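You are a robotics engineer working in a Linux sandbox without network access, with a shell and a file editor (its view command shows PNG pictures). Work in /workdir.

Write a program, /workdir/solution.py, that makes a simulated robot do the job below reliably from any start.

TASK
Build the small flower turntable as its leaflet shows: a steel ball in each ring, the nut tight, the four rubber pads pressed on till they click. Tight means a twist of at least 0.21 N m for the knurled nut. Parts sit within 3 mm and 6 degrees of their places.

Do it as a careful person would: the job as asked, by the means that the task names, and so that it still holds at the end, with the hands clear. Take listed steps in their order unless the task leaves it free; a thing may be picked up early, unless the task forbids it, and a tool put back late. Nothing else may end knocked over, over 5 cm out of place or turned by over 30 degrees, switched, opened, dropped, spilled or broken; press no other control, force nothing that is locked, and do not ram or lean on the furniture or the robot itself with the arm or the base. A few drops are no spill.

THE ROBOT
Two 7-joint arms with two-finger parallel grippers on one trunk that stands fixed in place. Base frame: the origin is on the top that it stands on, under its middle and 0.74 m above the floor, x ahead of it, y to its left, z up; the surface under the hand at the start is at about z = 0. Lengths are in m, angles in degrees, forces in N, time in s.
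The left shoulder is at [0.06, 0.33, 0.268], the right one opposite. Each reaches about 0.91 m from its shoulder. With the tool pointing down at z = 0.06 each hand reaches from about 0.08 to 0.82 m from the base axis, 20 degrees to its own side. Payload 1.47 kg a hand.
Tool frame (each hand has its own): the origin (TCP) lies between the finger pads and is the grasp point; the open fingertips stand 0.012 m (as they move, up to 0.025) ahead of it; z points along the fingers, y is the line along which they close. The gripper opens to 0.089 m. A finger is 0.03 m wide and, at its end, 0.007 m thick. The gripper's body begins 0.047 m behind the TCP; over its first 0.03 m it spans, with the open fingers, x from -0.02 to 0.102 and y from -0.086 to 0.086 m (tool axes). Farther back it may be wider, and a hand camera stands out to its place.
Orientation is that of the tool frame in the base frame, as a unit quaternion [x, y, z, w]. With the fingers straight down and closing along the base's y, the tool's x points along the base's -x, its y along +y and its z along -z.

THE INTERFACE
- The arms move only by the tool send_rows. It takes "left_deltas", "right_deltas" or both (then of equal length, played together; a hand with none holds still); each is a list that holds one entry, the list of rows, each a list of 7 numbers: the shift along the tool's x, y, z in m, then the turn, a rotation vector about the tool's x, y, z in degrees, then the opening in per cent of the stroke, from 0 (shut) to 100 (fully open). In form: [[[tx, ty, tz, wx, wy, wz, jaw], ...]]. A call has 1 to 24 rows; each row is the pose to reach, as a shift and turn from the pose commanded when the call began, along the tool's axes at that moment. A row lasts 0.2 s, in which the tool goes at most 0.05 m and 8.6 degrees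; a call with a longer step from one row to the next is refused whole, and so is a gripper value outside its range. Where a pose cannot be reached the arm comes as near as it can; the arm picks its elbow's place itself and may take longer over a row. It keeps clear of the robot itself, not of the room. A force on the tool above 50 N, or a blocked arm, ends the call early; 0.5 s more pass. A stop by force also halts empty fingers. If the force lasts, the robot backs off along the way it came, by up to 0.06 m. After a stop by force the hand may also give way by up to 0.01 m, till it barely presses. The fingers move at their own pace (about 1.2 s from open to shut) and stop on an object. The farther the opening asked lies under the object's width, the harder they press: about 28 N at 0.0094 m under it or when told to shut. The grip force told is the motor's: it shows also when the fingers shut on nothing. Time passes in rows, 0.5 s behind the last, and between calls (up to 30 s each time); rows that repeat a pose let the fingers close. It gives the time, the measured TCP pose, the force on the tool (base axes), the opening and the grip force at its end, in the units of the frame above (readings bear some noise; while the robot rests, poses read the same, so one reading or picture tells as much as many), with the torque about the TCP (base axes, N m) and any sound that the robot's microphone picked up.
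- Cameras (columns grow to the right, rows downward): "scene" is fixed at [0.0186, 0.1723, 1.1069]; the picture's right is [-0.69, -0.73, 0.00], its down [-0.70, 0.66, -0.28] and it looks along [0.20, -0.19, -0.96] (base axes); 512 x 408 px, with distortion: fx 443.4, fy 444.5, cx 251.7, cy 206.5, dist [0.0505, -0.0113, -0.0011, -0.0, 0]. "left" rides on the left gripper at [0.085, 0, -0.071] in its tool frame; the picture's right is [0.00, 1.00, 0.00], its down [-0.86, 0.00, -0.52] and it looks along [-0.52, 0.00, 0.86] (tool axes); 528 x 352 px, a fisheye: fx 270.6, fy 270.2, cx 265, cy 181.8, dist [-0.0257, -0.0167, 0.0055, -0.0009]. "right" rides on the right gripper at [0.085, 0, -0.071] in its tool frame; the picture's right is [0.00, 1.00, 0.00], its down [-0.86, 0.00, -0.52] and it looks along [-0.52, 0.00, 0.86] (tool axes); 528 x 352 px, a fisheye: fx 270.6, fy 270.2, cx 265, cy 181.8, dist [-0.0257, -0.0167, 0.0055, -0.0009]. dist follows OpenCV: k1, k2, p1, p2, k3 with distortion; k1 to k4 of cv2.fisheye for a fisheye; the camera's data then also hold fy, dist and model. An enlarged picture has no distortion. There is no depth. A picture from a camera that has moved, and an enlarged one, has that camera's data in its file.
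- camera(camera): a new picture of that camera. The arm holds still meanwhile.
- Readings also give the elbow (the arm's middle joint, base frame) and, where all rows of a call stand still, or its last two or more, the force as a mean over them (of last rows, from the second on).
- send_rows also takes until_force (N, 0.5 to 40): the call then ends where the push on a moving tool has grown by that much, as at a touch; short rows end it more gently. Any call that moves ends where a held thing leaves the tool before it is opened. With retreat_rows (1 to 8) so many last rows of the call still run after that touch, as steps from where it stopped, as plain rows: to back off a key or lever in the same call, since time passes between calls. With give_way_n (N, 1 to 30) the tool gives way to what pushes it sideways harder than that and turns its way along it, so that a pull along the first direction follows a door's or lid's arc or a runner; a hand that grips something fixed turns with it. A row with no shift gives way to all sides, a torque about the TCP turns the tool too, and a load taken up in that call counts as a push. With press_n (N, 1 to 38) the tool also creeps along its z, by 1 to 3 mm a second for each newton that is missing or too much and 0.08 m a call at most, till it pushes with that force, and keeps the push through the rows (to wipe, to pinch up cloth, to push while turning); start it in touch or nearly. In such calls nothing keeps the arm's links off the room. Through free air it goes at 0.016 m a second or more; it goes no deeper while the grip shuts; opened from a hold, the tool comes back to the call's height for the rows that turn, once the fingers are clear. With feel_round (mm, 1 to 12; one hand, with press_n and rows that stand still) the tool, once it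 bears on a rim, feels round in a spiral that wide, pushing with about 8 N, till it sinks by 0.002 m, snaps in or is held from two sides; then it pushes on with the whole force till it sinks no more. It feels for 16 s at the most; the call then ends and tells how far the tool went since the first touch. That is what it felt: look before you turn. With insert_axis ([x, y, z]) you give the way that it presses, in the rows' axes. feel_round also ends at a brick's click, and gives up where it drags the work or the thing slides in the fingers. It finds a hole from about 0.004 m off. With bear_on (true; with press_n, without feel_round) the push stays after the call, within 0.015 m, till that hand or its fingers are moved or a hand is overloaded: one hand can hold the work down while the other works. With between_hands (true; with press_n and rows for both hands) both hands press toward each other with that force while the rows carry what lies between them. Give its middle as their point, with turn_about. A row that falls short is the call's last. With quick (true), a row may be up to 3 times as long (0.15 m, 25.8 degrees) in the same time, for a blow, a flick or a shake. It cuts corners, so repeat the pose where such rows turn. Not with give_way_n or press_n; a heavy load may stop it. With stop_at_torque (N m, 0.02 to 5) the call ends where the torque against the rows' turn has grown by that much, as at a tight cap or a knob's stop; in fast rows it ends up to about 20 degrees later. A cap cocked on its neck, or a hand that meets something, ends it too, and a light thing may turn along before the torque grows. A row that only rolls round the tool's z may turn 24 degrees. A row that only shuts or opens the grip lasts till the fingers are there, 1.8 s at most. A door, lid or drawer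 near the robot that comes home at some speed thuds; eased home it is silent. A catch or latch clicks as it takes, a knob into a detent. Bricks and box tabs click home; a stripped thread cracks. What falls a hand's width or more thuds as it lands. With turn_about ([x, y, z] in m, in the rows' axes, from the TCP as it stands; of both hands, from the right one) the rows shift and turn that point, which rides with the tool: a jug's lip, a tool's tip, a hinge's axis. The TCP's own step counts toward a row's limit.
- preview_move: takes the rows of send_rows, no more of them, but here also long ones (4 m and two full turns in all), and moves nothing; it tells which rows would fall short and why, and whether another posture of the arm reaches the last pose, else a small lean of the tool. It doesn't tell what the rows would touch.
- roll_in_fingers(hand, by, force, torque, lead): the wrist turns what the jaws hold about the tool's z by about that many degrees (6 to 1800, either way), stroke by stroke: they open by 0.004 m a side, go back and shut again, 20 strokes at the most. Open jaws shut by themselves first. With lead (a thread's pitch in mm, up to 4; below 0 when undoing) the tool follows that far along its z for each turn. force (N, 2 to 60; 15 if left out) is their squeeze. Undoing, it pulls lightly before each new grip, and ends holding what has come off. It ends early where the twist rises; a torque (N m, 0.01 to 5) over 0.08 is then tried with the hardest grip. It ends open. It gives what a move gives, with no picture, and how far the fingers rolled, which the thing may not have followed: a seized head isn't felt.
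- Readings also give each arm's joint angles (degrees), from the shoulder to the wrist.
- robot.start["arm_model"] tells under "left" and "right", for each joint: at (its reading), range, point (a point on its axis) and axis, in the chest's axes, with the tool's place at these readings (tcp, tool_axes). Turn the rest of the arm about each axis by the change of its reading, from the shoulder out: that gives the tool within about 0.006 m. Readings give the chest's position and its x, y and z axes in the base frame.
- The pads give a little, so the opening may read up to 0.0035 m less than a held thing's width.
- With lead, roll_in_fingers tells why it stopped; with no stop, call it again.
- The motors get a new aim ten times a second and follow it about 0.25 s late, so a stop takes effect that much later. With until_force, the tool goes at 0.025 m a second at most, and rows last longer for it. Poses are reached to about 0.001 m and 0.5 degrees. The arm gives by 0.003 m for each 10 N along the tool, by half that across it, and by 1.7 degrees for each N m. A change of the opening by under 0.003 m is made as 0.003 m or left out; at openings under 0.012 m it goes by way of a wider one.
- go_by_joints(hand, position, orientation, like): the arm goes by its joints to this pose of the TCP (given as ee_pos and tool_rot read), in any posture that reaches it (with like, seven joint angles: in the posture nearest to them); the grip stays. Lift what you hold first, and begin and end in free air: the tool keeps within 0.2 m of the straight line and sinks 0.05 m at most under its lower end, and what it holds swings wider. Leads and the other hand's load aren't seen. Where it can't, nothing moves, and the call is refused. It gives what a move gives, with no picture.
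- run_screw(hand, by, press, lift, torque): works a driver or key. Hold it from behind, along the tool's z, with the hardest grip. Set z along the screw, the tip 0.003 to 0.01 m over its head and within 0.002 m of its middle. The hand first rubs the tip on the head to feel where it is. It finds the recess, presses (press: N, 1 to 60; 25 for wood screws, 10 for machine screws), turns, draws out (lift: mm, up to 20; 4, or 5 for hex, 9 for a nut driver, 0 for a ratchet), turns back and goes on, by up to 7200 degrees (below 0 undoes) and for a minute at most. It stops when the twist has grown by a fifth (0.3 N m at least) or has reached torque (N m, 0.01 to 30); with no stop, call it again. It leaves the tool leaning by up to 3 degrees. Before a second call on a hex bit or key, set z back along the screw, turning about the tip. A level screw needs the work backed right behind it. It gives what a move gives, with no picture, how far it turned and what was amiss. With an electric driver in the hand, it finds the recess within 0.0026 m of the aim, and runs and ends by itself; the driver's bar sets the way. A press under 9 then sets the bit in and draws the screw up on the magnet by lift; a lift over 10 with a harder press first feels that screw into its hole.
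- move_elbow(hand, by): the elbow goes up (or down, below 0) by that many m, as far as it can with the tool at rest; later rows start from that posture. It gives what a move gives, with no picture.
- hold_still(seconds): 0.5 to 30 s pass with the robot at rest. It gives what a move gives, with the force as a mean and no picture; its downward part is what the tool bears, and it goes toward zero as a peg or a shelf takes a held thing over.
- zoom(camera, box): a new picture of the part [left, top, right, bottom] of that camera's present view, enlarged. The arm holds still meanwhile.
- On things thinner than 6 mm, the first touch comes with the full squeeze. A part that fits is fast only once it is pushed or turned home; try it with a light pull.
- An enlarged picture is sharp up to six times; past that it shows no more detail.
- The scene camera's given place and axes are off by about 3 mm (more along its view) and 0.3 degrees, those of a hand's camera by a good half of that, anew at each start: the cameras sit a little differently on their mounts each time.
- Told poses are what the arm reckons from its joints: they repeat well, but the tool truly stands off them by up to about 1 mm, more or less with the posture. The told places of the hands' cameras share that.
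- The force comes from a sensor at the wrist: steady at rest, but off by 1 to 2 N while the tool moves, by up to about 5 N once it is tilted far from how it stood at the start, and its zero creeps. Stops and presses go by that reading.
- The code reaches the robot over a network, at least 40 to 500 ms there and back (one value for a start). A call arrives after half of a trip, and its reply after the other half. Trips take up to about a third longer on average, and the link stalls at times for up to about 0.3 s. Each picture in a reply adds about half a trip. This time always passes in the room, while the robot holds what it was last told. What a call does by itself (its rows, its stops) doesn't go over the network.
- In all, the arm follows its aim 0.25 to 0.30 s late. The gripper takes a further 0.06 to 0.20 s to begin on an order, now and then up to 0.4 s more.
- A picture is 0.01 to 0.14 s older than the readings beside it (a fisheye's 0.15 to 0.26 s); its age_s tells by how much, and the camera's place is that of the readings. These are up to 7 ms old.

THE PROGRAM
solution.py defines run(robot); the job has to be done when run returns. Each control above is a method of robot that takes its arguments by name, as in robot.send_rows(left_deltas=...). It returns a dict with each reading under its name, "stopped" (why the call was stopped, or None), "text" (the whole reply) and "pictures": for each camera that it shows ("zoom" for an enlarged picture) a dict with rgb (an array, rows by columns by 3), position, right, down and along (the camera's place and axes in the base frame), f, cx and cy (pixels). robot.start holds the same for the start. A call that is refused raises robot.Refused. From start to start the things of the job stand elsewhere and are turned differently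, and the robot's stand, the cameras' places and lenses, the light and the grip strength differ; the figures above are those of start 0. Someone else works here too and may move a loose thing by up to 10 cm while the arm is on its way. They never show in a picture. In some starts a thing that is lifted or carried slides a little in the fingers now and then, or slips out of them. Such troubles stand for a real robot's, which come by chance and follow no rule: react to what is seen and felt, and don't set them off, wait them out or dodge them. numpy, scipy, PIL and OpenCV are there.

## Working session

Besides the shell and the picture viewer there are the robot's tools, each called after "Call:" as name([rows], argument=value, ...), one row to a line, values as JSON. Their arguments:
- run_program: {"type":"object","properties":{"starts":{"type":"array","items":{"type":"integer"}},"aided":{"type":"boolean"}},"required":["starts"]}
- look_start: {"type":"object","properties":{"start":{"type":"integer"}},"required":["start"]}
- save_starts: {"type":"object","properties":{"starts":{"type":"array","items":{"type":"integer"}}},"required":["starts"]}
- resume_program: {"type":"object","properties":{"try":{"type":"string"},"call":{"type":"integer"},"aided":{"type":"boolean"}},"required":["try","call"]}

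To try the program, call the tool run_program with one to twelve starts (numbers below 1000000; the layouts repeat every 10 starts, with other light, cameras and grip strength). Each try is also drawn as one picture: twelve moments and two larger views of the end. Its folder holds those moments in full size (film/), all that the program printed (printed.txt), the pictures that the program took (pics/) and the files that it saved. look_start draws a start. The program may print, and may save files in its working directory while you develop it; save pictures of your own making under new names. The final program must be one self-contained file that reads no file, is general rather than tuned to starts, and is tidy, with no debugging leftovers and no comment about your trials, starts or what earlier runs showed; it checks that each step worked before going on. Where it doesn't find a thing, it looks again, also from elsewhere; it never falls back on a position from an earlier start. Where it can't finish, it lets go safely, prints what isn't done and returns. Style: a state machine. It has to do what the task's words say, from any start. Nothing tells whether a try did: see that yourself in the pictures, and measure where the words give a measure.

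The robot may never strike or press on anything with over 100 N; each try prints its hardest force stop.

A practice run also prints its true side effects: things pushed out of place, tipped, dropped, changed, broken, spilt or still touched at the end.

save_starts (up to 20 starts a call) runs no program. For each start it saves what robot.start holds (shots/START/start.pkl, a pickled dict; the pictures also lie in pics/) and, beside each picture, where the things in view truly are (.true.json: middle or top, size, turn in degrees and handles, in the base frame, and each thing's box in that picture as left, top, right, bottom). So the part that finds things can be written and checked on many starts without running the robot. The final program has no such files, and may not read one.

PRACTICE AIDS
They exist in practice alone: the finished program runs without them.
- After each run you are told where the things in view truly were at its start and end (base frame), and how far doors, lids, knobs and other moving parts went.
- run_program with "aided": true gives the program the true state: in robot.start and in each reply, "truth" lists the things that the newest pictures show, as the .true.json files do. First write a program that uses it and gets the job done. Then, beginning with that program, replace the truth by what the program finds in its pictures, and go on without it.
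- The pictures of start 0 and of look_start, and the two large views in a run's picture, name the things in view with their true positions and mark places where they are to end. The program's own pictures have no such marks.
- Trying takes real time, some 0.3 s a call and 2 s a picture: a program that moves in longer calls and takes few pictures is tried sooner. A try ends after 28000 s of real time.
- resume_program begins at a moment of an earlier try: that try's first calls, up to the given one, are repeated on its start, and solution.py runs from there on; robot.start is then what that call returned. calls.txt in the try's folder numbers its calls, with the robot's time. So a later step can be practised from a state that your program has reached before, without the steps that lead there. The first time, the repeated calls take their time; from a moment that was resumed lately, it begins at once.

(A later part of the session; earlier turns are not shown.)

View /tmp/m.png

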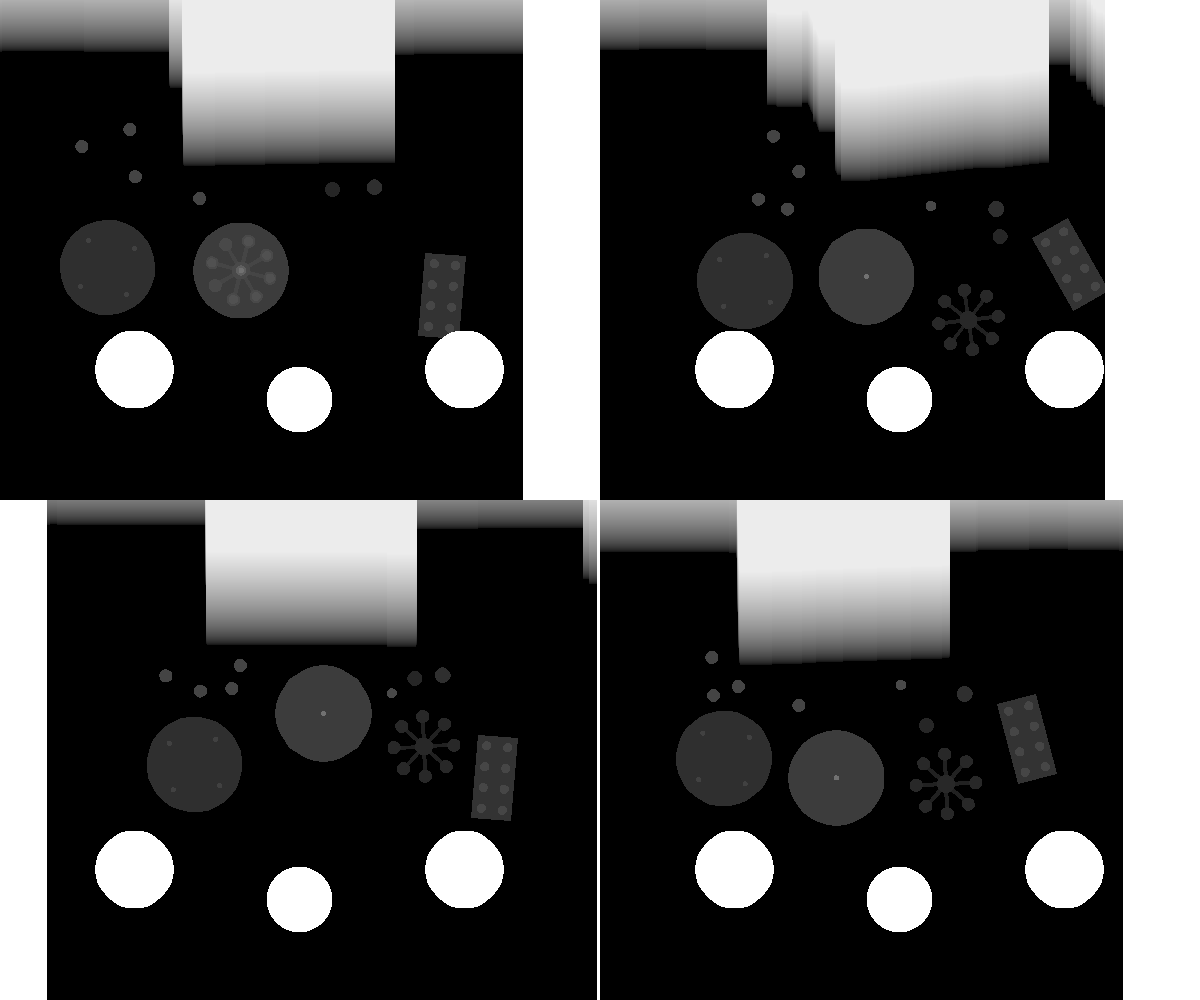

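```bash
cd /workdir; ls; wc -l src/*.py; cat src/10_geometry.py src/20_shapes.py
```

```text
__pycache__
dev
pics
runs
shots
solution.py
src
start0
  104 src/10_geometry.py
  153 src/20_shapes.py
  201 src/30_vision.py
  103 src/40_terrain.py
  253 src/50_arm.py
  610 src/60_job.py
 1424 total
"""Builds the small flower turntable as its leaflet shows.

Order of work: bush, cage, eight balls, disc, washer, nut, four pads. Parts are found with the
hand cameras by fitting their outlines to enlarged pictures; heights are felt with the fingertips.
Lengths are in m, angles in degrees, forces in N.
"""
import itertools
from dataclasses import dataclass, field, replace
from enum import Enum, auto
from functools import cached_property, lru_cache

import cv2
import numpy as np
from scipy.ndimage import gaussian_filter1d
from scipy.optimize import least_squares
from scipy.spatial.transform import Rotation

ORIGIN = np.zeros(3)
UP = np.array([0.0, 0.0, 1.0])
FINGERS_DOWN = np.diag([-1.0, 1.0, -1.0])


class Trouble(Exception):
    """One attempt at a step has gone wrong; the step may be tried again."""


# ---------------------------------------------------------------- geometry

def vec(*values):
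    return np.array(values, float)


def norm(v):
    return np.linalg.norm(v, axis=-1)


def unit(v):
    return v / np.maximum(norm(v), 1e-12)[..., None]


def turn(x=0.0, y=0.0, z=0.0):
    """The matrix of a rotation vector in degrees."""
    return cv2.Rodrigues(np.radians(vec(x, y, z)))[0]


def turn_vector(R):
    return Rotation.from_matrix(R).as_rotvec(degrees=True)


def bearing(v):
    return np.degrees(np.arctan2(v[1], v[0]))


def polar(radius, angle, z=0.0):
    return vec(radius * np.cos(np.radians(angle)), radius * np.sin(np.radians(angle)), z)


def wrap(angle, period=360.0):
    return (angle + period / 2) % period - period / 2


def swing(a, b):
    """The shortest rotation that takes the unit vector a to b."""
    axis = np.cross(a, b)
    if norm(axis) < 1e-9:
        return np.eye(3) if a @ b > 0 else turn(x=180)
    return turn(*unit(axis) * np.degrees(np.arctan2(norm(axis), a @ b)))


def tool_axes(yaw, lean=0.0):
    """Fingers down, camera towards the robot at yaw 0; a positive lean lowers the camera."""
    return turn(z=yaw) @ turn(y=-lean) @ FINGERS_DOWN


@dataclass
class Pose:
    p: np.ndarray
    R: np.ndarray = field(default_factory=lambda: np.eye(3))

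    def __matmul__(self, other):
        if isinstance(other, Pose):
            return Pose(self @ other.p, self.R @ other.R)
        return np.asarray(other) @ self.R.T + self.p

    def inv(self):
        return Pose(-self.p @ self.R, self.R.T)

    def shifted(self, shift):
        return Pose(self.p + shift, self.R)

    def at_height(self, z):
        return Pose(vec(*self.p[:2], z), self.R)

    @property
    def yaw(self):
        """The turn about the upright that is left when the tilt is taken out."""
        axis = self.R[:, 2]
        return bearing((swing(axis, UP if axis[2] > 0 else -UP) @ self.R)[:, 1]) - 90

    @property
    def tilt(self):
        return np.degrees(np.arccos(np.clip(self.R[2, 2], -1, 1)))


# ---------------------------------------------------------------- the parts' shapes

def ring_points(radius, z=0.0, count=None):
    count = count or int(np.clip(radius * 5000, 28, 120))
    angles = np.linspace(0, 2 * np.pi, count, endpoint=False)
    return np.c_[radius * np.cos(angles), radius * np.sin(angles), np.full(count, z)]


def circle(radius, z, at=(0, 0, 0), facing=UP):
    """A line on a flat face: its points, its directions there and the way the face looks."""
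    points = ring_points(radius, z)
    return points + at, unit(np.cross(UP, points)), facing


def line(a, b, facing=UP):
    a, b = vec(*a), vec(*b)
    count = int(np.clip(norm(b - a) / 0.002, 4, 30))
    points = np.linspace(a, b, 2 * count + 1)[1::2]
    return points, np.tile(unit(b - a), (count, 1)), facing


def rectangle(x0, x1, y0, y1, z, corner=0.0):
    return ([line((x0 + corner, y, z), (x1 - corner, y, z)) for y in (y0, y1)]
            + [line((x, y0 + corner, z), (x, y1 - corner, z)) for x in (x0, x1)])


def corners(low, high):
    return vec(*itertools.product(*zip(low, high)))


def turned_edges(profile, eye):
    """Outline and creases of a convex turned solid; profile lists (radius, z) from the foot up."""
    closed = vec((0, profile[0][1]), *profile, (0, profile[-1][1]))
    normals = unit(np.diff(closed, axis=0)[:, ::-1] * (1, -1))
    for i, (radius, z) in enumerate(profile):
        points = ring_points(radius, z)
        outwards = unit(points * (1, 1, 0))
        below, above = (((n[0] * outwards + n[1] * UP) * (eye - points)).sum(1) > 0 for n in normals[i:i + 2])
        shown = (below | above) if normals[i] @ normals[i + 1] < 0.8 else (below != above)
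        yield points[shown], np.cross(UP, outwards)[shown]
    for (r0, z0), (r1, z1), n in zip(profile, profile[1:], normals[1:]):
        cosine = (n[0] * r0 - n[1] * (eye[2] - z0)) / max(n[0] * norm(eye[:2]), 1e-9)
        if abs(cosine) < 1 and z1 - z0 > 0.003:
            for side in (-1, 1):
                angle = bearing(eye) + side * np.degrees(np.arccos(cosine))
                yield line(polar(r0, angle, z0), polar(r1, angle, z1))[:2]


def drum(radius, foot, top, chamfer=0.0):
    if not chamfer:
        return [(radius, foot), (radius, top)]
    return [(radius, foot), (radius, top - chamfer), (radius - chamfer, top)]


@dataclass(eq=False)
class Shape:
    """A thing as it stands: the origin is in the middle of its foot and z points up."""
    name: str
    colour: str
    radius: float
    height: float
    solids: list = field(default_factory=list)      # (profile, place of its axis)
    lines: list = field(default_factory=list)
    face: np.ndarray = None                         # points at which the colour shows
    period: float = 0.0                             # the turn after which it looks the same; 0 if round
    slabs: list = field(default_factory=list)       # corner points of further convex pieces

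    def edges(self, eye):
        """Points on the edges that show from eye, and the edges' directions there."""
        found = [(points + at, along) for profile, at in self.solids
                 for points, along in turned_edges(profile, eye - at)]
        found += [(points, along) for points, along, facing in self.lines if (eye - points[0]) @ facing > 0]
        return tuple(np.concatenate(column) for column in zip(*found))

    @cached_property
    def pieces(self):
        """The corner points of each convex piece."""
        return self.slabs + [np.concatenate([ring_points(r, z, 32) for r, z in profile]) + at
                             for profile, at in self.solids]

    def points(self, pose):
        return pose @ np.concatenate(self.pieces)

    def middle(self, pose):
        return pose @ (UP * self.height / 2)

    def resting(self, place, R):
        """The pose with the axes R in which the middle is over place and the lowest point level with it."""
        turned = Pose(ORIGIN, R)
        return turned.shifted(place - vec(*self.middle(turned)[:2], self.points(turned)[:, 2].min()))


class MirrorBall(Shape):
    """Besides its faint outline, a polished ball shows where the mirrored table ends."""

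    def edges(self, eye):
        middle = UP * self.radius
        view = unit(eye - middle)
        outline = ring_points(1.0, count=40) @ swing(UP, view).T
        horizon = unit(view + unit(ring_points(1.0, -0.05, count=40)))
        loops = [middle + self.radius * loop for loop in (outline, horizon)]
        return np.concatenate(loops), unit(np.concatenate([np.roll(p, -1, 0) - np.roll(p, 1, 0) for p in loops]))


def sleeve(name, colour, radius, height, bore, chamfer=0.0):
    profile = drum(radius, chamfer, height, chamfer)
    if chamfer:
        profile.insert(0, (radius - chamfer, 0))
    bores = [circle(r, z, facing=facing) for r in {bore, bore + chamfer} for z, facing in ((height, UP), (0, -UP))]
    return Shape(name, colour, radius, height, [(profile, ORIGIN)], bores, ring_points((radius + bore) / 2, height, 12))


BASE_TOP, DISC_TOP, PEG_TOP, SPINDLE_TOP = 0.020, 0.048, 0.059, 0.069
RINGS = [polar(0.060, 45 * i) for i in range(8)]
PEGS = [polar(0.066, 45 + 90 * i) for i in range(4)]
POCKETS = [vec(x, y, 0.011) for x in (-0.021, 0.021) for y in (-0.063, -0.021, 0.021, 0.063)]

BASE = Shape("base", "plain", 0.095, BASE_TOP,
             solids=[(drum(0.095, 0, BASE_TOP, 0.001), ORIGIN), (drum(0.004, BASE_TOP, SPINDLE_TOP, 0.001), ORIGIN)],
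             lines=[circle(0.0479, BASE_TOP), circle(0.0721, BASE_TOP)],
             face=ring_points(0.060, BASE_TOP, 16))
CAGE = Shape("cage", "plain", 0.072, 0.009, period=45,
             solids=[(drum(0.017, 0, 0.009), ORIGIN)] + [(drum(0.012, 0, 0.009), at) for at in RINGS],
             slabs=[corners((0, -0.003, 0), (0.05, 0.003, 0.006)) @ turn(z=45 * i).T for i in range(8)],
             lines=[circle(0.0095, 0.009)] + [circle(0.00875, 0.009, at) for at in RINGS]
             + [line(*vec((0.018, y, 0.006), (0.047, y, 0.006)) @ turn(z=45 * i).T)
                for i in range(8) for y in (-0.003, 0.003)],
             face=np.concatenate([ring_points(r, 0.009, 8) for r in (0.013, 0.025, 0.040)]))
DISC_FACE = Shape("disc", "wood", 0.095, 0.012, period=180,
                  solids=[(drum(0.095, 0, 0.012), ORIGIN)],
                  lines=rectangle(-0.018, 0.018, 0.018, 0.043, 0.012, 0.005)
                  + rectangle(-0.018, 0.018, -0.043, -0.018, 0.012, 0.005),
                  face=ring_points(0.086, 0.012, 16))
DISC = replace(DISC_FACE, lines=DISC_FACE.lines + [circle(0.0095, 0.012)],
               solids=DISC_FACE.solids + [(drum(0.004, 0.012, 0.023, 0.0012), at) for at in PEGS])
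TRAY = Shape("ball block", "wood", 0.090, 0.014, period=180,
             slabs=[corners((-0.040, -0.082, 0), (0.040, 0.082, 0.014))],
             lines=rectangle(-0.040, 0.040, -0.082, 0.082, 0.014),
             face=vec(*itertools.product((-0.034, 0, 0.034), (-0.075, -0.042, 0, 0.042, 0.075), (0.014,))))
BALL = MirrorBall("ball", "plain", 0.008, 0.016, face=ring_points(0.003, 0.014, 6),
                  solids=[([(0.001, 0), (0.008, 0.005), (0.008, 0.011), (0.001, 0.016)], ORIGIN)])
PAD = Shape("pad", "black", 0.012, 0.025,
            solids=[([(0.012, 0)] + [tuple(vec(0.008, 0.021) + polar(0.004, 22.5 * i)[:2]) for i in range(5)], ORIGIN)],
            lines=[circle(0.004, 0, facing=-UP)],
            face=ring_points(0.006, 0.025, 8))
BUSH = sleeve("bush", "brass", 0.009, 0.029, 0.00435, 0.0005)
WASHER = sleeve("washer", "plain", 0.014, 0.008, 0.0044, 0.0005)
NUT = Shape("nut", "brass", 0.0146, 0.012,
            solids=[([(0.012, 0), (0.0146, 0.002), (0.0146, 0.012)], ORIGIN)],
            lines=[circle(0.0043, 0.012)],
            face=ring_points(0.009, 0.012, 12))
```

```bash
cd /workdir; cat src/30_vision.py src/40_terrain.py
```

```text
# ---------------------------------------------------------------- pictures

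def ramp(value, zero, one):
    return np.clip((value - zero) / (one - zero), 0, 1)


def chroma(rgb):
    return np.log(rgb[..., ::2] + 4) - np.log(rgb[..., 1:2] + 4)


def colour_map(colour, rgb, table):
    """How well each pixel suits a colour, from 0 to 1; table is the table's chroma in that camera."""
    tint = chroma(rgb)
    warmth = tint[..., 0] - tint[..., 1]
    like_table = ramp(norm(tint - table) / max(norm(table), 0.2), 0.65, 0.35)
    if colour == "table":
        return like_table
    if colour == "brass":
        return ramp(warmth, 0.3, 0.7)
    if colour == "wood":
        return ramp(warmth, 0.0, 0.2)
    if colour == "black":
        light = rgb.mean(-1)
        around = cv2.medianBlur(light.astype(np.uint8), min(2 * (min(light.shape) // 3) + 1, 71))
        return ramp((light + 4) / (around + 4.0), 0.8, 0.55)
    return ramp(warmth, 0.55, 0.35) * (1 - like_table)


class Picture:
    """A hand camera's picture. Boxes (pose, low corner, high corner) in hides block its view."""

    def __init__(self, data, mount=Pose(ORIGIN), hides=(), table=None):
        self.rgb = data["rgb"].astype(np.float32)
        axes = np.array([data["right"], data["down"], data["along"]]).T
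        self.camera = Pose(vec(*data["position"]), Rotation.from_matrix(axes).as_matrix()) @ mount
        self.focus = vec(data["f"], data.get("fy", data["f"]))
        self.centre = vec(data["cx"], data["cy"])
        self.fisheye = data["dist"] if data.get("model") == "fisheye" else None
        self.size = vec(*self.rgb.shape[1::-1])
        self.hides = list(hides)
        self.table = table

    def project(self, points, camera=None):
        local = (camera or self.camera).inv() @ points
        flat = local[..., :2] / np.maximum(local[..., 2:], 1e-3)
        if self.fisheye is not None:
            off_axis = np.arctan(norm(flat))
            flat = unit(flat) * (off_axis * np.polyval([*self.fisheye[::-1], 1], off_axis ** 2))[..., None]
        return self.centre + self.focus * flat

    def pixels_per_metre(self, point):
        return self.focus[0] / norm(point - self.camera.p)

    def sees(self, points):
        pixels = self.project(points)
        seen = ((pixels > 3) & (pixels < self.size - 4)).all(-1)
        for pose, low, high in self.hides:
            eye = pose.inv() @ self.camera.p
            rays = pose.inv() @ points - eye + 1e-12
            a, b = (low - eye) / rays, (high - eye) / rays
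            enters, leaves = np.minimum(a, b).max(-1), np.maximum(a, b).min(-1)
            seen &= (enters > leaves) | (enters > 1) | (leaves < 0)
        return seen

    def sample(self, pixels, blur=0.0):
        rgb = cv2.GaussianBlur(self.rgb, (0, 0), blur) if blur > 0.5 else self.rgb
        return cv2.remap(rgb, pixels.astype(np.float32), None, cv2.INTER_LINEAR, borderMode=cv2.BORDER_REPLICATE)

    def top_view(self, xs, ys, z):
        """The level z as seen from above (x down the rows, y along them), and where it is seen."""
        points = np.stack(np.meshgrid(xs, ys, z, indexing="ij"), -1)[:, :, 0]
        shrink = (xs[1] - xs[0]) * self.pixels_per_metre(points.mean((0, 1)))
        return self.sample(self.project(points), 0.35 * shrink), self.sees(points)

    def find_edges(self, shape, pose, window):
        """Pairs the shape's edges with the picture's, looking up to window metres to each side."""
        points, along = shape.edges(pose.inv() @ self.camera.p)
        seen = self.sees(pose @ points)
        points, along = points[seen], along[seen]
        pixels = self.project(pose @ points)
        along = unit(self.project(pose @ (points + 1e-4 * along)) - pixels)
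        across = along[:, ::-1] * (1, -1)
        if not len(points):
            return points, pixels, across, np.zeros(0, bool)
        scale = self.pixels_per_metre(pose.p)
        window = max(1.5, window * scale)
        steps = np.arange(-int(2 * window) - 8, int(2 * window) + 9) / 2
        normal = pixels[:, None] + steps[:, None] * across[:, None]
        strips = [self.sample(normal + k * along[:, None]) for k in np.linspace(-1, 1, 5) * np.clip(0.0006 * scale, 1, 4)]
        slope = 2 * norm(gaussian_filter1d(np.mean(strips, 0), 1.6, axis=1, order=1))
        peak = (slope >= np.roll(slope, 1, 1)) & (slope > np.roll(slope, -1, 1)) & (abs(steps) <= window)
        best = np.argmax(peak * np.sqrt(slope) * np.exp(-(steps / window) ** 2), 1).clip(1, len(steps) - 2)
        before, top, after = (slope[np.arange(len(best)), best + k] for k in (-1, 0, 1))
        offset = steps[best] + np.clip(0.25 * (before - after) / np.minimum(before - 2 * top + after, -1e-6), -0.5, 0.5)
        return points, pixels + offset[:, None] * across, across, peak.any(1) & (top > self.faintest_edge)

    @cached_property
    def faintest_edge(self):
        smooth = cv2.GaussianBlur(self.rgb, (0, 0), 1.0)
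        return 1.0 + 3.0 * np.quantile(norm(np.diff(smooth[::4], axis=1)), 0.4)


@dataclass
class Fit:
    pose: Pose
    score: float                # the share of the shape's edges that the pictures bear out
    mount: Pose = None          # the correction of the camera's place, where that was fitted too


LEVEL = vec(0.01, 0.01, 0.0007, 0, 0, 10)       # how far a fit may shift (m) and turn (degrees) a thing
ANY_WAY = vec(0.01, 0.01, 0.005, 10, 10, 10)


def fit(shape, pose, pictures, freedom=LEVEL, window=0.002, mount_freedom=np.zeros(6)):
    """Moves the shape from pose till its edges lie on those of the pictures."""
    sigma = np.r_[freedom, mount_freedom]
    free = sigma > 0
    middle = shape.middle(pose)

    def unpack(x):
        v = np.zeros(12)
        v[free] = x * sigma[free]
        R = turn(*v[3:6])
        return Pose(middle + v[:3] + R @ (pose.p - middle), R @ pose.R), Pose(v[6:9], turn(*v[9:]))

    def pair_up(x, window):
        placed, mount = unpack(x)
        return [(picture, *picture.find_edges(shape, picture.camera @ mount.inv() @ picture.camera.inv() @ placed, window))
                for picture in pictures]

    def misses(x, pairs):
        placed, mount = unpack(x)
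        return np.concatenate([((picture.project(placed @ points, picture.camera @ mount) - pixels) * across).sum(1)[found]
                               for picture, points, pixels, across, found in pairs])

    def cost(x, pairs, tolerance):
        relative = misses(x, pairs) / tolerance
        weight = np.sqrt(60 * len(pictures) / max(len(relative), 60))
        return np.r_[weight * np.sign(relative) * np.sqrt(np.log1p(relative ** 2)), x]

    x = np.zeros(free.sum())
    scale = pictures[0].pixels_per_metre(middle)
    for width in np.geomspace(max(window, 0.0005), 0.0005, 5):
        x = least_squares(cost, x, args=(pair_up(x, width), max(0.4, width * scale / 4)), max_nfev=12).x
    pairs = pair_up(x, 0.0005)
    shown = sum(len(pair[1]) for pair in pairs)
    placed, mount = unpack(x)
    return Fit(placed, (abs(misses(x, pairs)) < max(0.9, 0.0004 * scale)).sum() / max(shown, 30), mount)


def edge_maps(rgb):
    """For eight directions across an edge: how clearly such an edge runs at or beside each pixel."""
    smooth = cv2.GaussianBlur(np.log(rgb + 12), (0, 0), 0.7)
    dx, dy = np.gradient(smooth, axis=(0, 1))
    slopes = [norm(dx * np.cos(a) + dy * np.sin(a)) for a in np.arange(8) * np.pi / 8]
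    floor = 0.02 + 2 * np.median(slopes[0])
    clear = [(slopes[k] - slopes[k - 4]).clip(0) / (slopes[k] + floor) for k in range(8)]
    return [cv2.GaussianBlur(c.astype(np.float32), (0, 0), 0.6) for c in clear]


def match(shape, poses, pictures, reach, cell, count=1):
    """Slides the shape, in each of the poses, by up to reach (in x, in y) over the pictures' top views.

    Returns the best count places as fits, scored by edges and colour.
    """
    centre = shape.middle(poses[0])
    level = centre[2] + abs(poses[0].R[2, 2]) * shape.height / 2
    slide = np.ceil(np.broadcast_to(reach, 2) / cell).astype(int)
    border = int((shape.radius + 1.3 * shape.height) / cell) + 2
    xs, ys = (centre[k] + cell * np.arange(-slide[k] - border, slide[k] + border + 1) for k in (0, 1))
    sums = np.zeros((len(poses), 2, 2, *(2 * slide + 1)), np.float32)
    for picture in pictures:
        rgb, seen = picture.top_view(xs, ys, level)
        seen = seen.astype(np.float32)
        maps = [m * seen for m in edge_maps(rgb) + [colour_map(shape.colour, rgb, picture.table).astype(np.float32)]]
        eye = picture.camera.p if np.max(reach) < 0.04 else centre + 2 * UP

        def cells(points):
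            return (eye + (points - eye) * (level - eye[2]) / (points[:, 2:] - eye[2]) - centre)[:, :2] / cell + border

        for pose, total in zip(poses, sums):
            points, along = shape.edges(pose.inv() @ eye)
            points, along = (column[::len(points) // 130 + 1] for column in (points, along))
            along = cells(pose @ (points + 1e-4 * along)) - cells(pose @ points)
            directions = np.round(bearing(along.T) / 22.5 + 4).astype(int) % 8
            for cue, spots, layers in ((0, points, directions), (1, shape.face, itertools.repeat(8))):
                for (i, j), layer in zip(np.round(cells(pose @ spots)).astype(int).clip(0, 2 * border), layers):
                    window = np.s_[i:i + 2 * slide[0] + 1, j:j + 2 * slide[1] + 1]
                    total[cue, 0] += maps[layer][window] / len(spots)
                    total[cue, 1] += seen[window] / len(spots)
    edge, colour = np.moveaxis(sums[:, :, 0] / np.maximum(sums[:, :, 1], 0.6), 1, 0)
    scores = edge * (0.25 + 0.75 * colour)
    which, score = scores.argmax(0), scores.max(0)
    fits = []
    for _ in range(count):
        i, j = np.unravel_index(score.argmax(), score.shape)
        fits.append(Fit(poses[which[i, j]].shifted(vec(i - slide[0], j - slide[1], 0) * cell), float(score[i, j])))
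        cv2.circle(score, (int(j), int(i)), int(1.5 * shape.radius / cell), 0, -1)
    return fits


# ---------------------------------------------------------------- the hand's bulk and what is in its way

CAMERA = Pose(vec(0.085, 0, -0.071), turn(y=-31.2) @ turn(z=90))
STROKE = 0.089
POSTS = [(0.0, 0.0, 0.065), (0.06, 0.33, 0.077), (0.06, -0.33, 0.077)]      # the robot's own: x, y, radius


def fingertip(gap):
    """How far the fingertips stand ahead of the TCP at this opening."""
    return np.sqrt(0.055 ** 2 - (0.0355 - (STROKE - gap) / 2) ** 2) - 0.0305


def finger_boxes(gap):
    """Boxes (low corner, high corner) round the fingers in the tool frame, the two ends first."""
    tip = fingertip(gap)
    steps = [(0.0075, tip - 0.012, tip), (0.014, tip - 0.03, tip - 0.012), (0.042, -0.047, tip - 0.03)]
    boxes = []
    for thickness, back, front in steps:
        boxes.append((vec(-0.015, gap / 2, back), vec(0.015, gap / 2 + thickness, front)))
        boxes.append((vec(-0.015, -gap / 2 - thickness, back), vec(0.015, -gap / 2, front)))
    return boxes


def box_surface(low, high, pitch):
    grid = np.stack(np.meshgrid(*(np.linspace(a, b, int((b - a) / pitch) + 2) for a, b in zip(low, high))), -1)
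    return grid[(np.isclose(grid, low) | np.isclose(grid, high)).any(-1)]


@lru_cache(maxsize=None)
def hand_points(gap):
    """Points on the fingers and points on the rest of the hand and wrist, in the tool frame."""
    body = [((-0.02, -0.07, -0.077), (0.02, 0.07, -0.047), 0.008),
            ((0.02, -0.03, -0.1), (0.102, 0.03, -0.047), 0.008),
            ((-0.04, -0.06, -0.16), (0.04, 0.06, -0.077), 0.02),
            ((-0.05, -0.05, -0.33), (0.05, 0.05, -0.16), 0.03)]
    return (np.concatenate([box_surface(*box, 0.006) for box in finger_boxes(gap)]),
            np.concatenate([box_surface(*box) for box in body]))


def lowest_finger(pose, gap):
    return (pose @ np.concatenate([corners(*box) for box in finger_boxes(gap)[:2]]))[:, 2].min()


class Terrain:
    """The heights of whatever stands on the table, on a grid."""
    CELL = 0.002
    XS, YS = np.arange(-0.2, 0.9, CELL), np.arange(-0.8, 0.8, CELL)

    def __init__(self, things, room=0.0):
        heights = np.zeros((len(self.XS), len(self.YS)), np.float32)
        pieces = [thing.pose @ piece for thing in things for piece in thing.shape.pieces]
        pieces += [ring_points(radius, 0.35, 32) + (x, y, 0) for x, y, radius in POSTS]
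        for piece in sorted(pieces, key=lambda points: points[:, 2].max()):
            hull = cv2.convexHull(np.stack(self.cells(piece)[::-1], -1).astype(np.int32))
            cv2.fillConvexPoly(heights, hull, float(piece[:, 2].max()))
        self.widened = {0: np.maximum(heights, np.float32(room))}

    def cells(self, points):
        return tuple(np.round((points[..., k] - axis[0]) / self.CELL).astype(int).clip(0, len(axis) - 1)
                     for k, axis in enumerate((self.XS, self.YS)))

    def heights(self, margin=0):
        """The grid with everything widened by margin."""
        if margin not in self.widened:
            size = 2 * round(margin / self.CELL) + 1
            self.widened[margin] = cv2.dilate(self.widened[0], cv2.getStructuringElement(cv2.MORPH_ELLIPSE, (size, size)))
        return self.widened[margin]

    def under(self, points, margin=0):
        return self.heights(margin)[self.cells(points)]

    def clearance(self, points, margin=0):
        return (points[:, 2] - self.under(points, margin)).min()

    def crowding(self, pose, gap, give=0.0):
        """A price for the lack of room round the hand; the fingertips may reach give into what is under them."""
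        fingers, body = (pose @ points for points in hand_points(round(gap, 3)))
        for margin, price in ((0.002, np.inf), (0.004, 12), (0.008, 4), (0.014, 2), (0.024, 1)):
            if self.clearance(fingers, margin) < -give or self.clearance(body, margin) < margin / 2:
                return price
        return 0


def table_chroma(pictures):
    views = [picture.top_view(np.arange(0.12, 0.5, 0.005), np.arange(-0.42, 0.42, 0.005), 0.0) for picture in pictures]
    return np.median(np.concatenate([chroma(rgb[seen]) for rgb, seen in views]), 0)


def room_heights(pictures, things):
    """Where the table ends, a wall is taken to stand; ahead it leans back as steeply as the leaflet does."""
    table = Terrain(things).heights(0.02) > 0
    for picture in pictures:
        rgb, seen = picture.top_view(Terrain.XS, Terrain.YS, 0.0)
        table |= seen & (colour_map("table", cv2.blur(rgb, (3, 3)), picture.table) > 0.5)
    table = cv2.morphologyEx(table.astype(np.uint8), cv2.MORPH_OPEN, np.ones((5, 5), np.uint8))
    table = cv2.morphologyEx(table, cv2.MORPH_CLOSE, np.ones((25, 25), np.uint8))
    beyond = np.logical_or.accumulate((table == 0) & (Terrain.XS[:, None] > 0.2))
    heights = (1.6 * Terrain.CELL * np.cumsum(beyond, 0)).clip(0, 0.3)
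    side_walls = beyond[np.searchsorted(Terrain.XS, 0.3)]
    heights[:, np.convolve(side_walls, np.ones(51), "same") > 0] = 0.35
    return heights
```

```bash
cd /workdir; cat src/50_arm.py
```

```text
# ---------------------------------------------------------------- one arm

class Dropped(Trouble):
    """The held part has left the fingers."""


class Joints:
    """The arm's own model, to keep clear of joint limits and to keep the elbow off a wall at its side."""
    SWIVEL = -25.0      # the first joint's angle less the third's: with this the elbow leans inwards

    def __init__(self, start, side):
        model = start["arm_model"][side]
        self.rest, self.axes = vec(*model["at"]), unit(vec(*model["axis"]))
        self.points = vec(*model["point"]) + start["chest position"]
        self.tool = Pose(vec(*model["tcp"]) + start["chest position"],
                         Rotation.from_matrix(vec(*model["tool_axes"]).T).as_matrix())
        self.limits = vec(*model["range"]) + np.outer((8, 8, 8, 2, 8, 8, 6), (1, -1))
        self.sense = 1 if side == "right" else -1
        self.elbow_room = 0.45

    def azimuth(self, point):
        return bearing(point - self.points[0])

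    def spin(self, pose):
        """The wrist's roll at this pose, from -180 to 180."""
        return wrap(self.azimuth(pose.p) - pose.yaw - 180)

    def chain(self, angles):
        """The tool's pose, a point on each joint's axis, and those axes."""
        moved, points, axes = Pose(ORIGIN), [], []
        for point, axis, angle in zip(self.points, self.axes, angles - self.rest):
            points.append(moved @ point)
            axes.append(moved.R @ axis)
            R = turn(*axis * angle)
            moved = moved @ Pose(point - R @ point, R)
        return moved @ self.tool, vec(*points), vec(*axes)

    def outreach(self, angles):
        """How far from the robot's middle the elbow's housing stands out to the arm's own side."""
        _, points, axes = self.chain(angles)
        upper_arm, elbow = -self.sense * points[2:4, 1]
        return max(upper_arm + 0.05, elbow + 0.095 * abs(axes[3, 1]) + 0.045 * norm(axes[3, ::2]))

    def solve(self, pose, seed=None, swivel=SWIVEL):
        """The joint angles next to seed, or else with that swivel; None if out of reach."""
        half = self.sense * self.azimuth(pose.p) / 2
        q = vec(half + swivel / 2, 0, half - swivel / 2, 125, 0, 55, self.sense * self.spin(pose)) if seed is None else seed
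        for _ in range(40):
            tool, points, axes = self.chain(q)
            error = np.r_[pose.p - tool.p, 0.3 * cv2.Rodrigues(pose.R @ tool.R.T)[0].ravel()]
            if norm(error) < 3e-4:
                within = (q > self.limits[:, 0]).all() and (q < self.limits[:, 1]).all()
                return q if within and abs(q[5]) > 8 and q[3] > 25 else None
            jacobian = np.c_[np.cross(axes, tool.p - points), 0.3 * axes].T
            if seed is None:
                jacobian[:, [0, 2]] = jacobian[:, [0, 2]].mean(1, keepdims=True)
            step = jacobian.T @ np.linalg.solve(jacobian @ jacobian.T + 1e-4 * np.eye(6), error)
            q = q + np.degrees(step * min(1, 0.3 / abs(step).max()))
        return None

    def allows(self, angles, slack=0.0):
        return angles is not None and self.outreach(angles) < self.elbow_room + slack


def blend(a, b, share):
    return Pose(a.p + (b.p - a.p) * share, turn(*turn_vector(b.R @ a.R.T) * share) @ a.R)


def between(a, b, stride, degrees=7.5):
    """Poses in even steps from a (left out) to b."""
    count = int(max(norm(b.p - a.p) / stride, norm(turn_vector(b.R @ a.R.T)) / degrees)) + 1
    return [blend(a, b, (i + 1) / count) for i in range(count)]


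class Arm:
    def __init__(self, robot, side):
        self.robot, self.side = robot, side
        self.joints = Joints(robot.start, side)
        self.lens = Picture(robot.start["pictures"][side])
        self.mount = Pose(ORIGIN)       # how the camera truly sits, relative to its told place
        self.table = None               # the table's chroma as this camera shows it
        self.opening = STROKE
        self.load = None                # the held part: a Thing, its pose in the tool frame
        self.load_width = 0.0
        self.heard = ""
        self.read(robot.start)

    def read(self, reply, meant=None):
        """Takes in a reply. As the joints stick and slip, the aim is kept as a mean over several moves."""
        self.pose = Pose(vec(*reply[f"{self.side}_ee_pos"]), Rotation.from_quat(reply[f"{self.side}_tool_rot"]).as_matrix())
        self.gap = reply[f"{self.side}_finger_gap"]
        self.angles = vec(*reply[f"{self.side}_joint angles"])
        self.stopped = reply["stopped"] or ""
        self.heard += str(reply.get("heard") or "")
        if meant is None or self.stopped or norm(meant.p - self.pose.p) > 0.002:
            self.aim, self.doubt = self.pose, 1.0
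        else:
            self.doubt += 0.05 + (norm(meant.p - self.aim.p) / 0.1) ** 2
            self.doubt /= self.doubt + 1
            self.aim = blend(meant, self.pose, self.doubt)
        if self.load and ("left the tool" in self.stopped or self.gap < self.load_width - 0.006):
            name, self.load = self.load.shape.name, None
            raise Dropped(f"the {name} slipped out of the fingers")

    def call(self, control, **arguments):
        try:
            return getattr(self.robot, control)(**arguments)
        except self.robot.Refused as refusal:
            raise Trouble(f"{control} was refused: {refusal}") from refusal

    def send(self, poses, **options):
        jaw = float(np.clip(100 * self.opening / STROKE, 0, 100))
        steps = [self.aim.inv() @ pose for pose in poses]
        rows = [[*step.p.tolist(), *turn_vector(step.R).tolist(), jaw] for step in steps]
        self.read(self.call("send_rows", **{f"{self.side}_deltas": [rows]}, **options), poses[-1])

    def follow(self, path):
        for first in range(0, len(path), 24):
            rows = path[first:first + 24]
            self.send(rows)
            if self.stopped or norm(self.pose.p - rows[-1].p) > 0.008:
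                raise Trouble(f"the {self.side} arm didn't get through: {self.stopped or 'out of reach'}")

    def move(self, pose, stride=0.02):
        self.follow(between(self.aim, pose, stride))

    def settle(self, pose):
        """Goes to a pose near by and takes out what is left of the error."""
        for _ in range(3):
            if norm(self.aim.p - pose.p) < 0.00025 and norm(turn_vector(pose.R @ self.aim.R.T)) < 0.3:
                return
            self.move(pose, 0.015)

    def lower(self, z, force=3.0):
        """Sinks towards the height z; tells whether the hand met something."""
        stride = max(0.002, (self.pose.p[2] - z) / 20)
        self.send(between(self.aim, self.aim.at_height(z), stride), until_force=force)
        return bool(self.stopped)

    def rise(self, by):
        self.send(between(self.aim, self.aim.shifted(UP * by), 0.012))

    def set_fingers(self, opening):
        self.opening = opening
        self.send([self.aim])

    def jump(self, pose, swivel=Joints.SWIVEL):
        """Goes by joints; for free air only."""
        angles = self.joints.solve(pose, swivel=swivel)
        if angles is None:
            raise Trouble(f"the {self.side} arm has no posture for a pose")
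        self.read(self.call("go_by_joints", hand=self.side, position=pose.p.tolist(),
                            orientation=Rotation.from_matrix(pose.R).as_quat().tolist(), like=angles.tolist()))
        if self.stopped:
            raise Trouble(f"the {self.side} arm didn't get through: {self.stopped}")

    @property
    def swivel(self):
        return self.angles[0] - self.angles[2]

    def tuck(self, z):
        """Rises to z and swings the elbow in, having first drawn it away from the side as far as that needs."""
        def outreach(pose):
            ends = self.joints.solve(pose, swivel=self.swivel), self.joints.solve(pose)
            if any(end is None for end in ends):
                return np.inf
            return max(self.joints.elbow_room, *map(self.joints.outreach, np.linspace(*ends, 8)))

        raised = self.pose.at_height(max(z, self.pose.p[2]))
        pose = min((raised.shifted(vec(0, self.joints.sense * y, 0)) for y in np.arange(0, 0.2, 0.02)), key=outreach)
        if self.joints.allows(self.angles, -0.02) or outreach(pose) == np.inf:
            return self.move(raised, 0.04)
        self.jump(pose, self.swivel)
        self.jump(pose)

    def travel(self, goal, terrain):
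        """Goes to a pose in free air, over whatever lies between; what is held is carried low."""
        if not self.load and abs(self.swivel - Joints.SWIVEL) > 20 and self.joints.solve(self.pose) is not None:
            self.jump(self.pose)
        slack = max(0.012, self.joints.outreach(self.angles) + 0.002 - self.joints.elbow_room)
        for extra, arc, lean_pace in itertools.product((0, 0.06, 0.14), (0, 1), (1, 4, 0.25)):
            path = self.lifted(self.ground_track(goal, arc, lean_pace), terrain, extra)
            angles = self.angles
            if all(self.joints.allows(angles := self.joints.solve(pose, angles), slack) for pose in path[1::2] + path[-1:]):
                return self.follow(self.paced(path))
        raise Trouble(f"the {self.side} arm finds no way")

    def ground_track(self, goal, arc, lean_pace):
        """Poses up to the goal, on a line or an arc about the shoulder, the wrist rolling within its range."""
        ends = (self.pose, goal)
        shoulder = self.joints.points[0]
        azimuths = [self.joints.azimuth(end.p) for end in ends]
        spins = [self.joints.spin(end) for end in ends]
        if abs(self.angles[6]) > 120 and spins[0] * self.joints.sense * self.angles[6] < 0:
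            spins[0] -= 360 * np.sign(spins[0])
        leans = [turn_vector(turn(z=-end.yaw) @ end.R @ FINGERS_DOWN) for end in ends]
        count = int(max(norm(goal.p - self.pose.p) / 0.01, abs(spins[1] - spins[0]) / 4, norm(leans[1] - leans[0]) / 2)) + 2
        track = []
        for s in np.linspace(0, 1, count):
            def mix(a, b, share=s):
                return a + (b - a) * share
            p = mix(self.pose.p, goal.p)
            if arc:
                p[:2] = (shoulder + polar(mix(*(norm((end.p - shoulder)[:2]) for end in ends)), mix(*azimuths)))[:2]
            share = s ** lean_pace if lean_pace >= 1 else 1 - (1 - s) ** (1 / lean_pace)
            yaw = self.joints.azimuth(p) - 180 - mix(*spins)
            track.append(Pose(p, turn(z=yaw) @ turn(*mix(*leans, share)) @ FINGERS_DOWN))
        return track

    def lifted(self, track, terrain, extra):
        """The track raised over the terrain, with an upright stretch at each end."""
        bulk = np.concatenate(hand_points(round(max(self.gap, self.opening), 3)))
        if self.load:
            bulk = np.r_[bulk, self.load.shape.points(self.load.pose), self.load.pose @ self.load.shape.face]
        headroom, least = (0.012, 0.03) if self.load else (0.025, 0.085)
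        needed = vec(*[pose.p[2] - min(terrain.clearance(pose @ bulk, 0.01) - headroom, (pose @ bulk)[:, 2].min() - least)
                       for pose in track]) + extra
        along = np.cumsum([0] + [norm((b.p - a.p)[:2]) + 0.002 for a, b in zip(track, track[1:])])
        if needed.max() > 0.33:
            needed = np.minimum(needed, max(0.33, track[0].p[2], track[-1].p[2]))
        needed[[0, -1]] = np.maximum(needed[[0, -1]], (track[0].p[2], track[-1].p[2]))
        heights = (needed - 0.8 * (abs(along[:, None] - along) - 0.015).clip(0)).max(1)
        heights = np.minimum(np.maximum.accumulate(heights), np.maximum.accumulate(heights[::-1])[::-1])
        raised = [pose.at_height(z) for pose, z in zip(track, heights)]
        return [track[0]] + between(track[0], raised[0], 0.01) + raised + between(raised[-1], track[-1], 0.01)

    def paced(self, path):
        """Thins a dense path out to rows that are short near its ends and longer between them."""
        stride = 0.028 if self.load else 0.045
        rows = [path[0]]
        for pose, following in zip(path[1:], path[2:]):
            limit = min(stride, 0.012 + 0.4 * min(norm(pose.p - path[0].p), norm(pose.p - path[-1].p)))
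            if norm(following.p - rows[-1].p) > limit or norm(turn_vector(following.R @ rows[-1].R.T)) > 7.4:
                rows += between(rows[-1], pose, stride)
        return rows[1:] + between(rows[-1], path[-1], stride)

    def picture(self, data):
        hides = [(self.pose, low - 0.001, high + 0.001) for low, high in finger_boxes(self.gap)]
        hides.append((self.pose, vec(-0.04, -0.08, -0.16), vec(0.022, 0.08, -0.047)))
        return Picture(data, self.mount, hides, self.table)

    def overview(self):
        return self.picture(self.call("camera", camera=self.side)["pictures"][self.side])

    def look(self, point, radius):
        """An enlarged picture of what lies within radius of the point."""
        pixels = self.lens.project(point + ring_points(radius, count=16), self.pose @ CAMERA)
        low, high = pixels.min(0).clip(0, self.lens.size), pixels.max(0).clip(0, self.lens.size)
        half = int(np.clip((high - low).max() / 2, 44, 150))
        u, v = ((low + high) / 2).clip(half, self.lens.size - half).astype(int).tolist()
        return self.picture(self.call("zoom", camera=self.side, box=[u - half, v - half, u + half, v + half])["pictures"]["zoom"])
```

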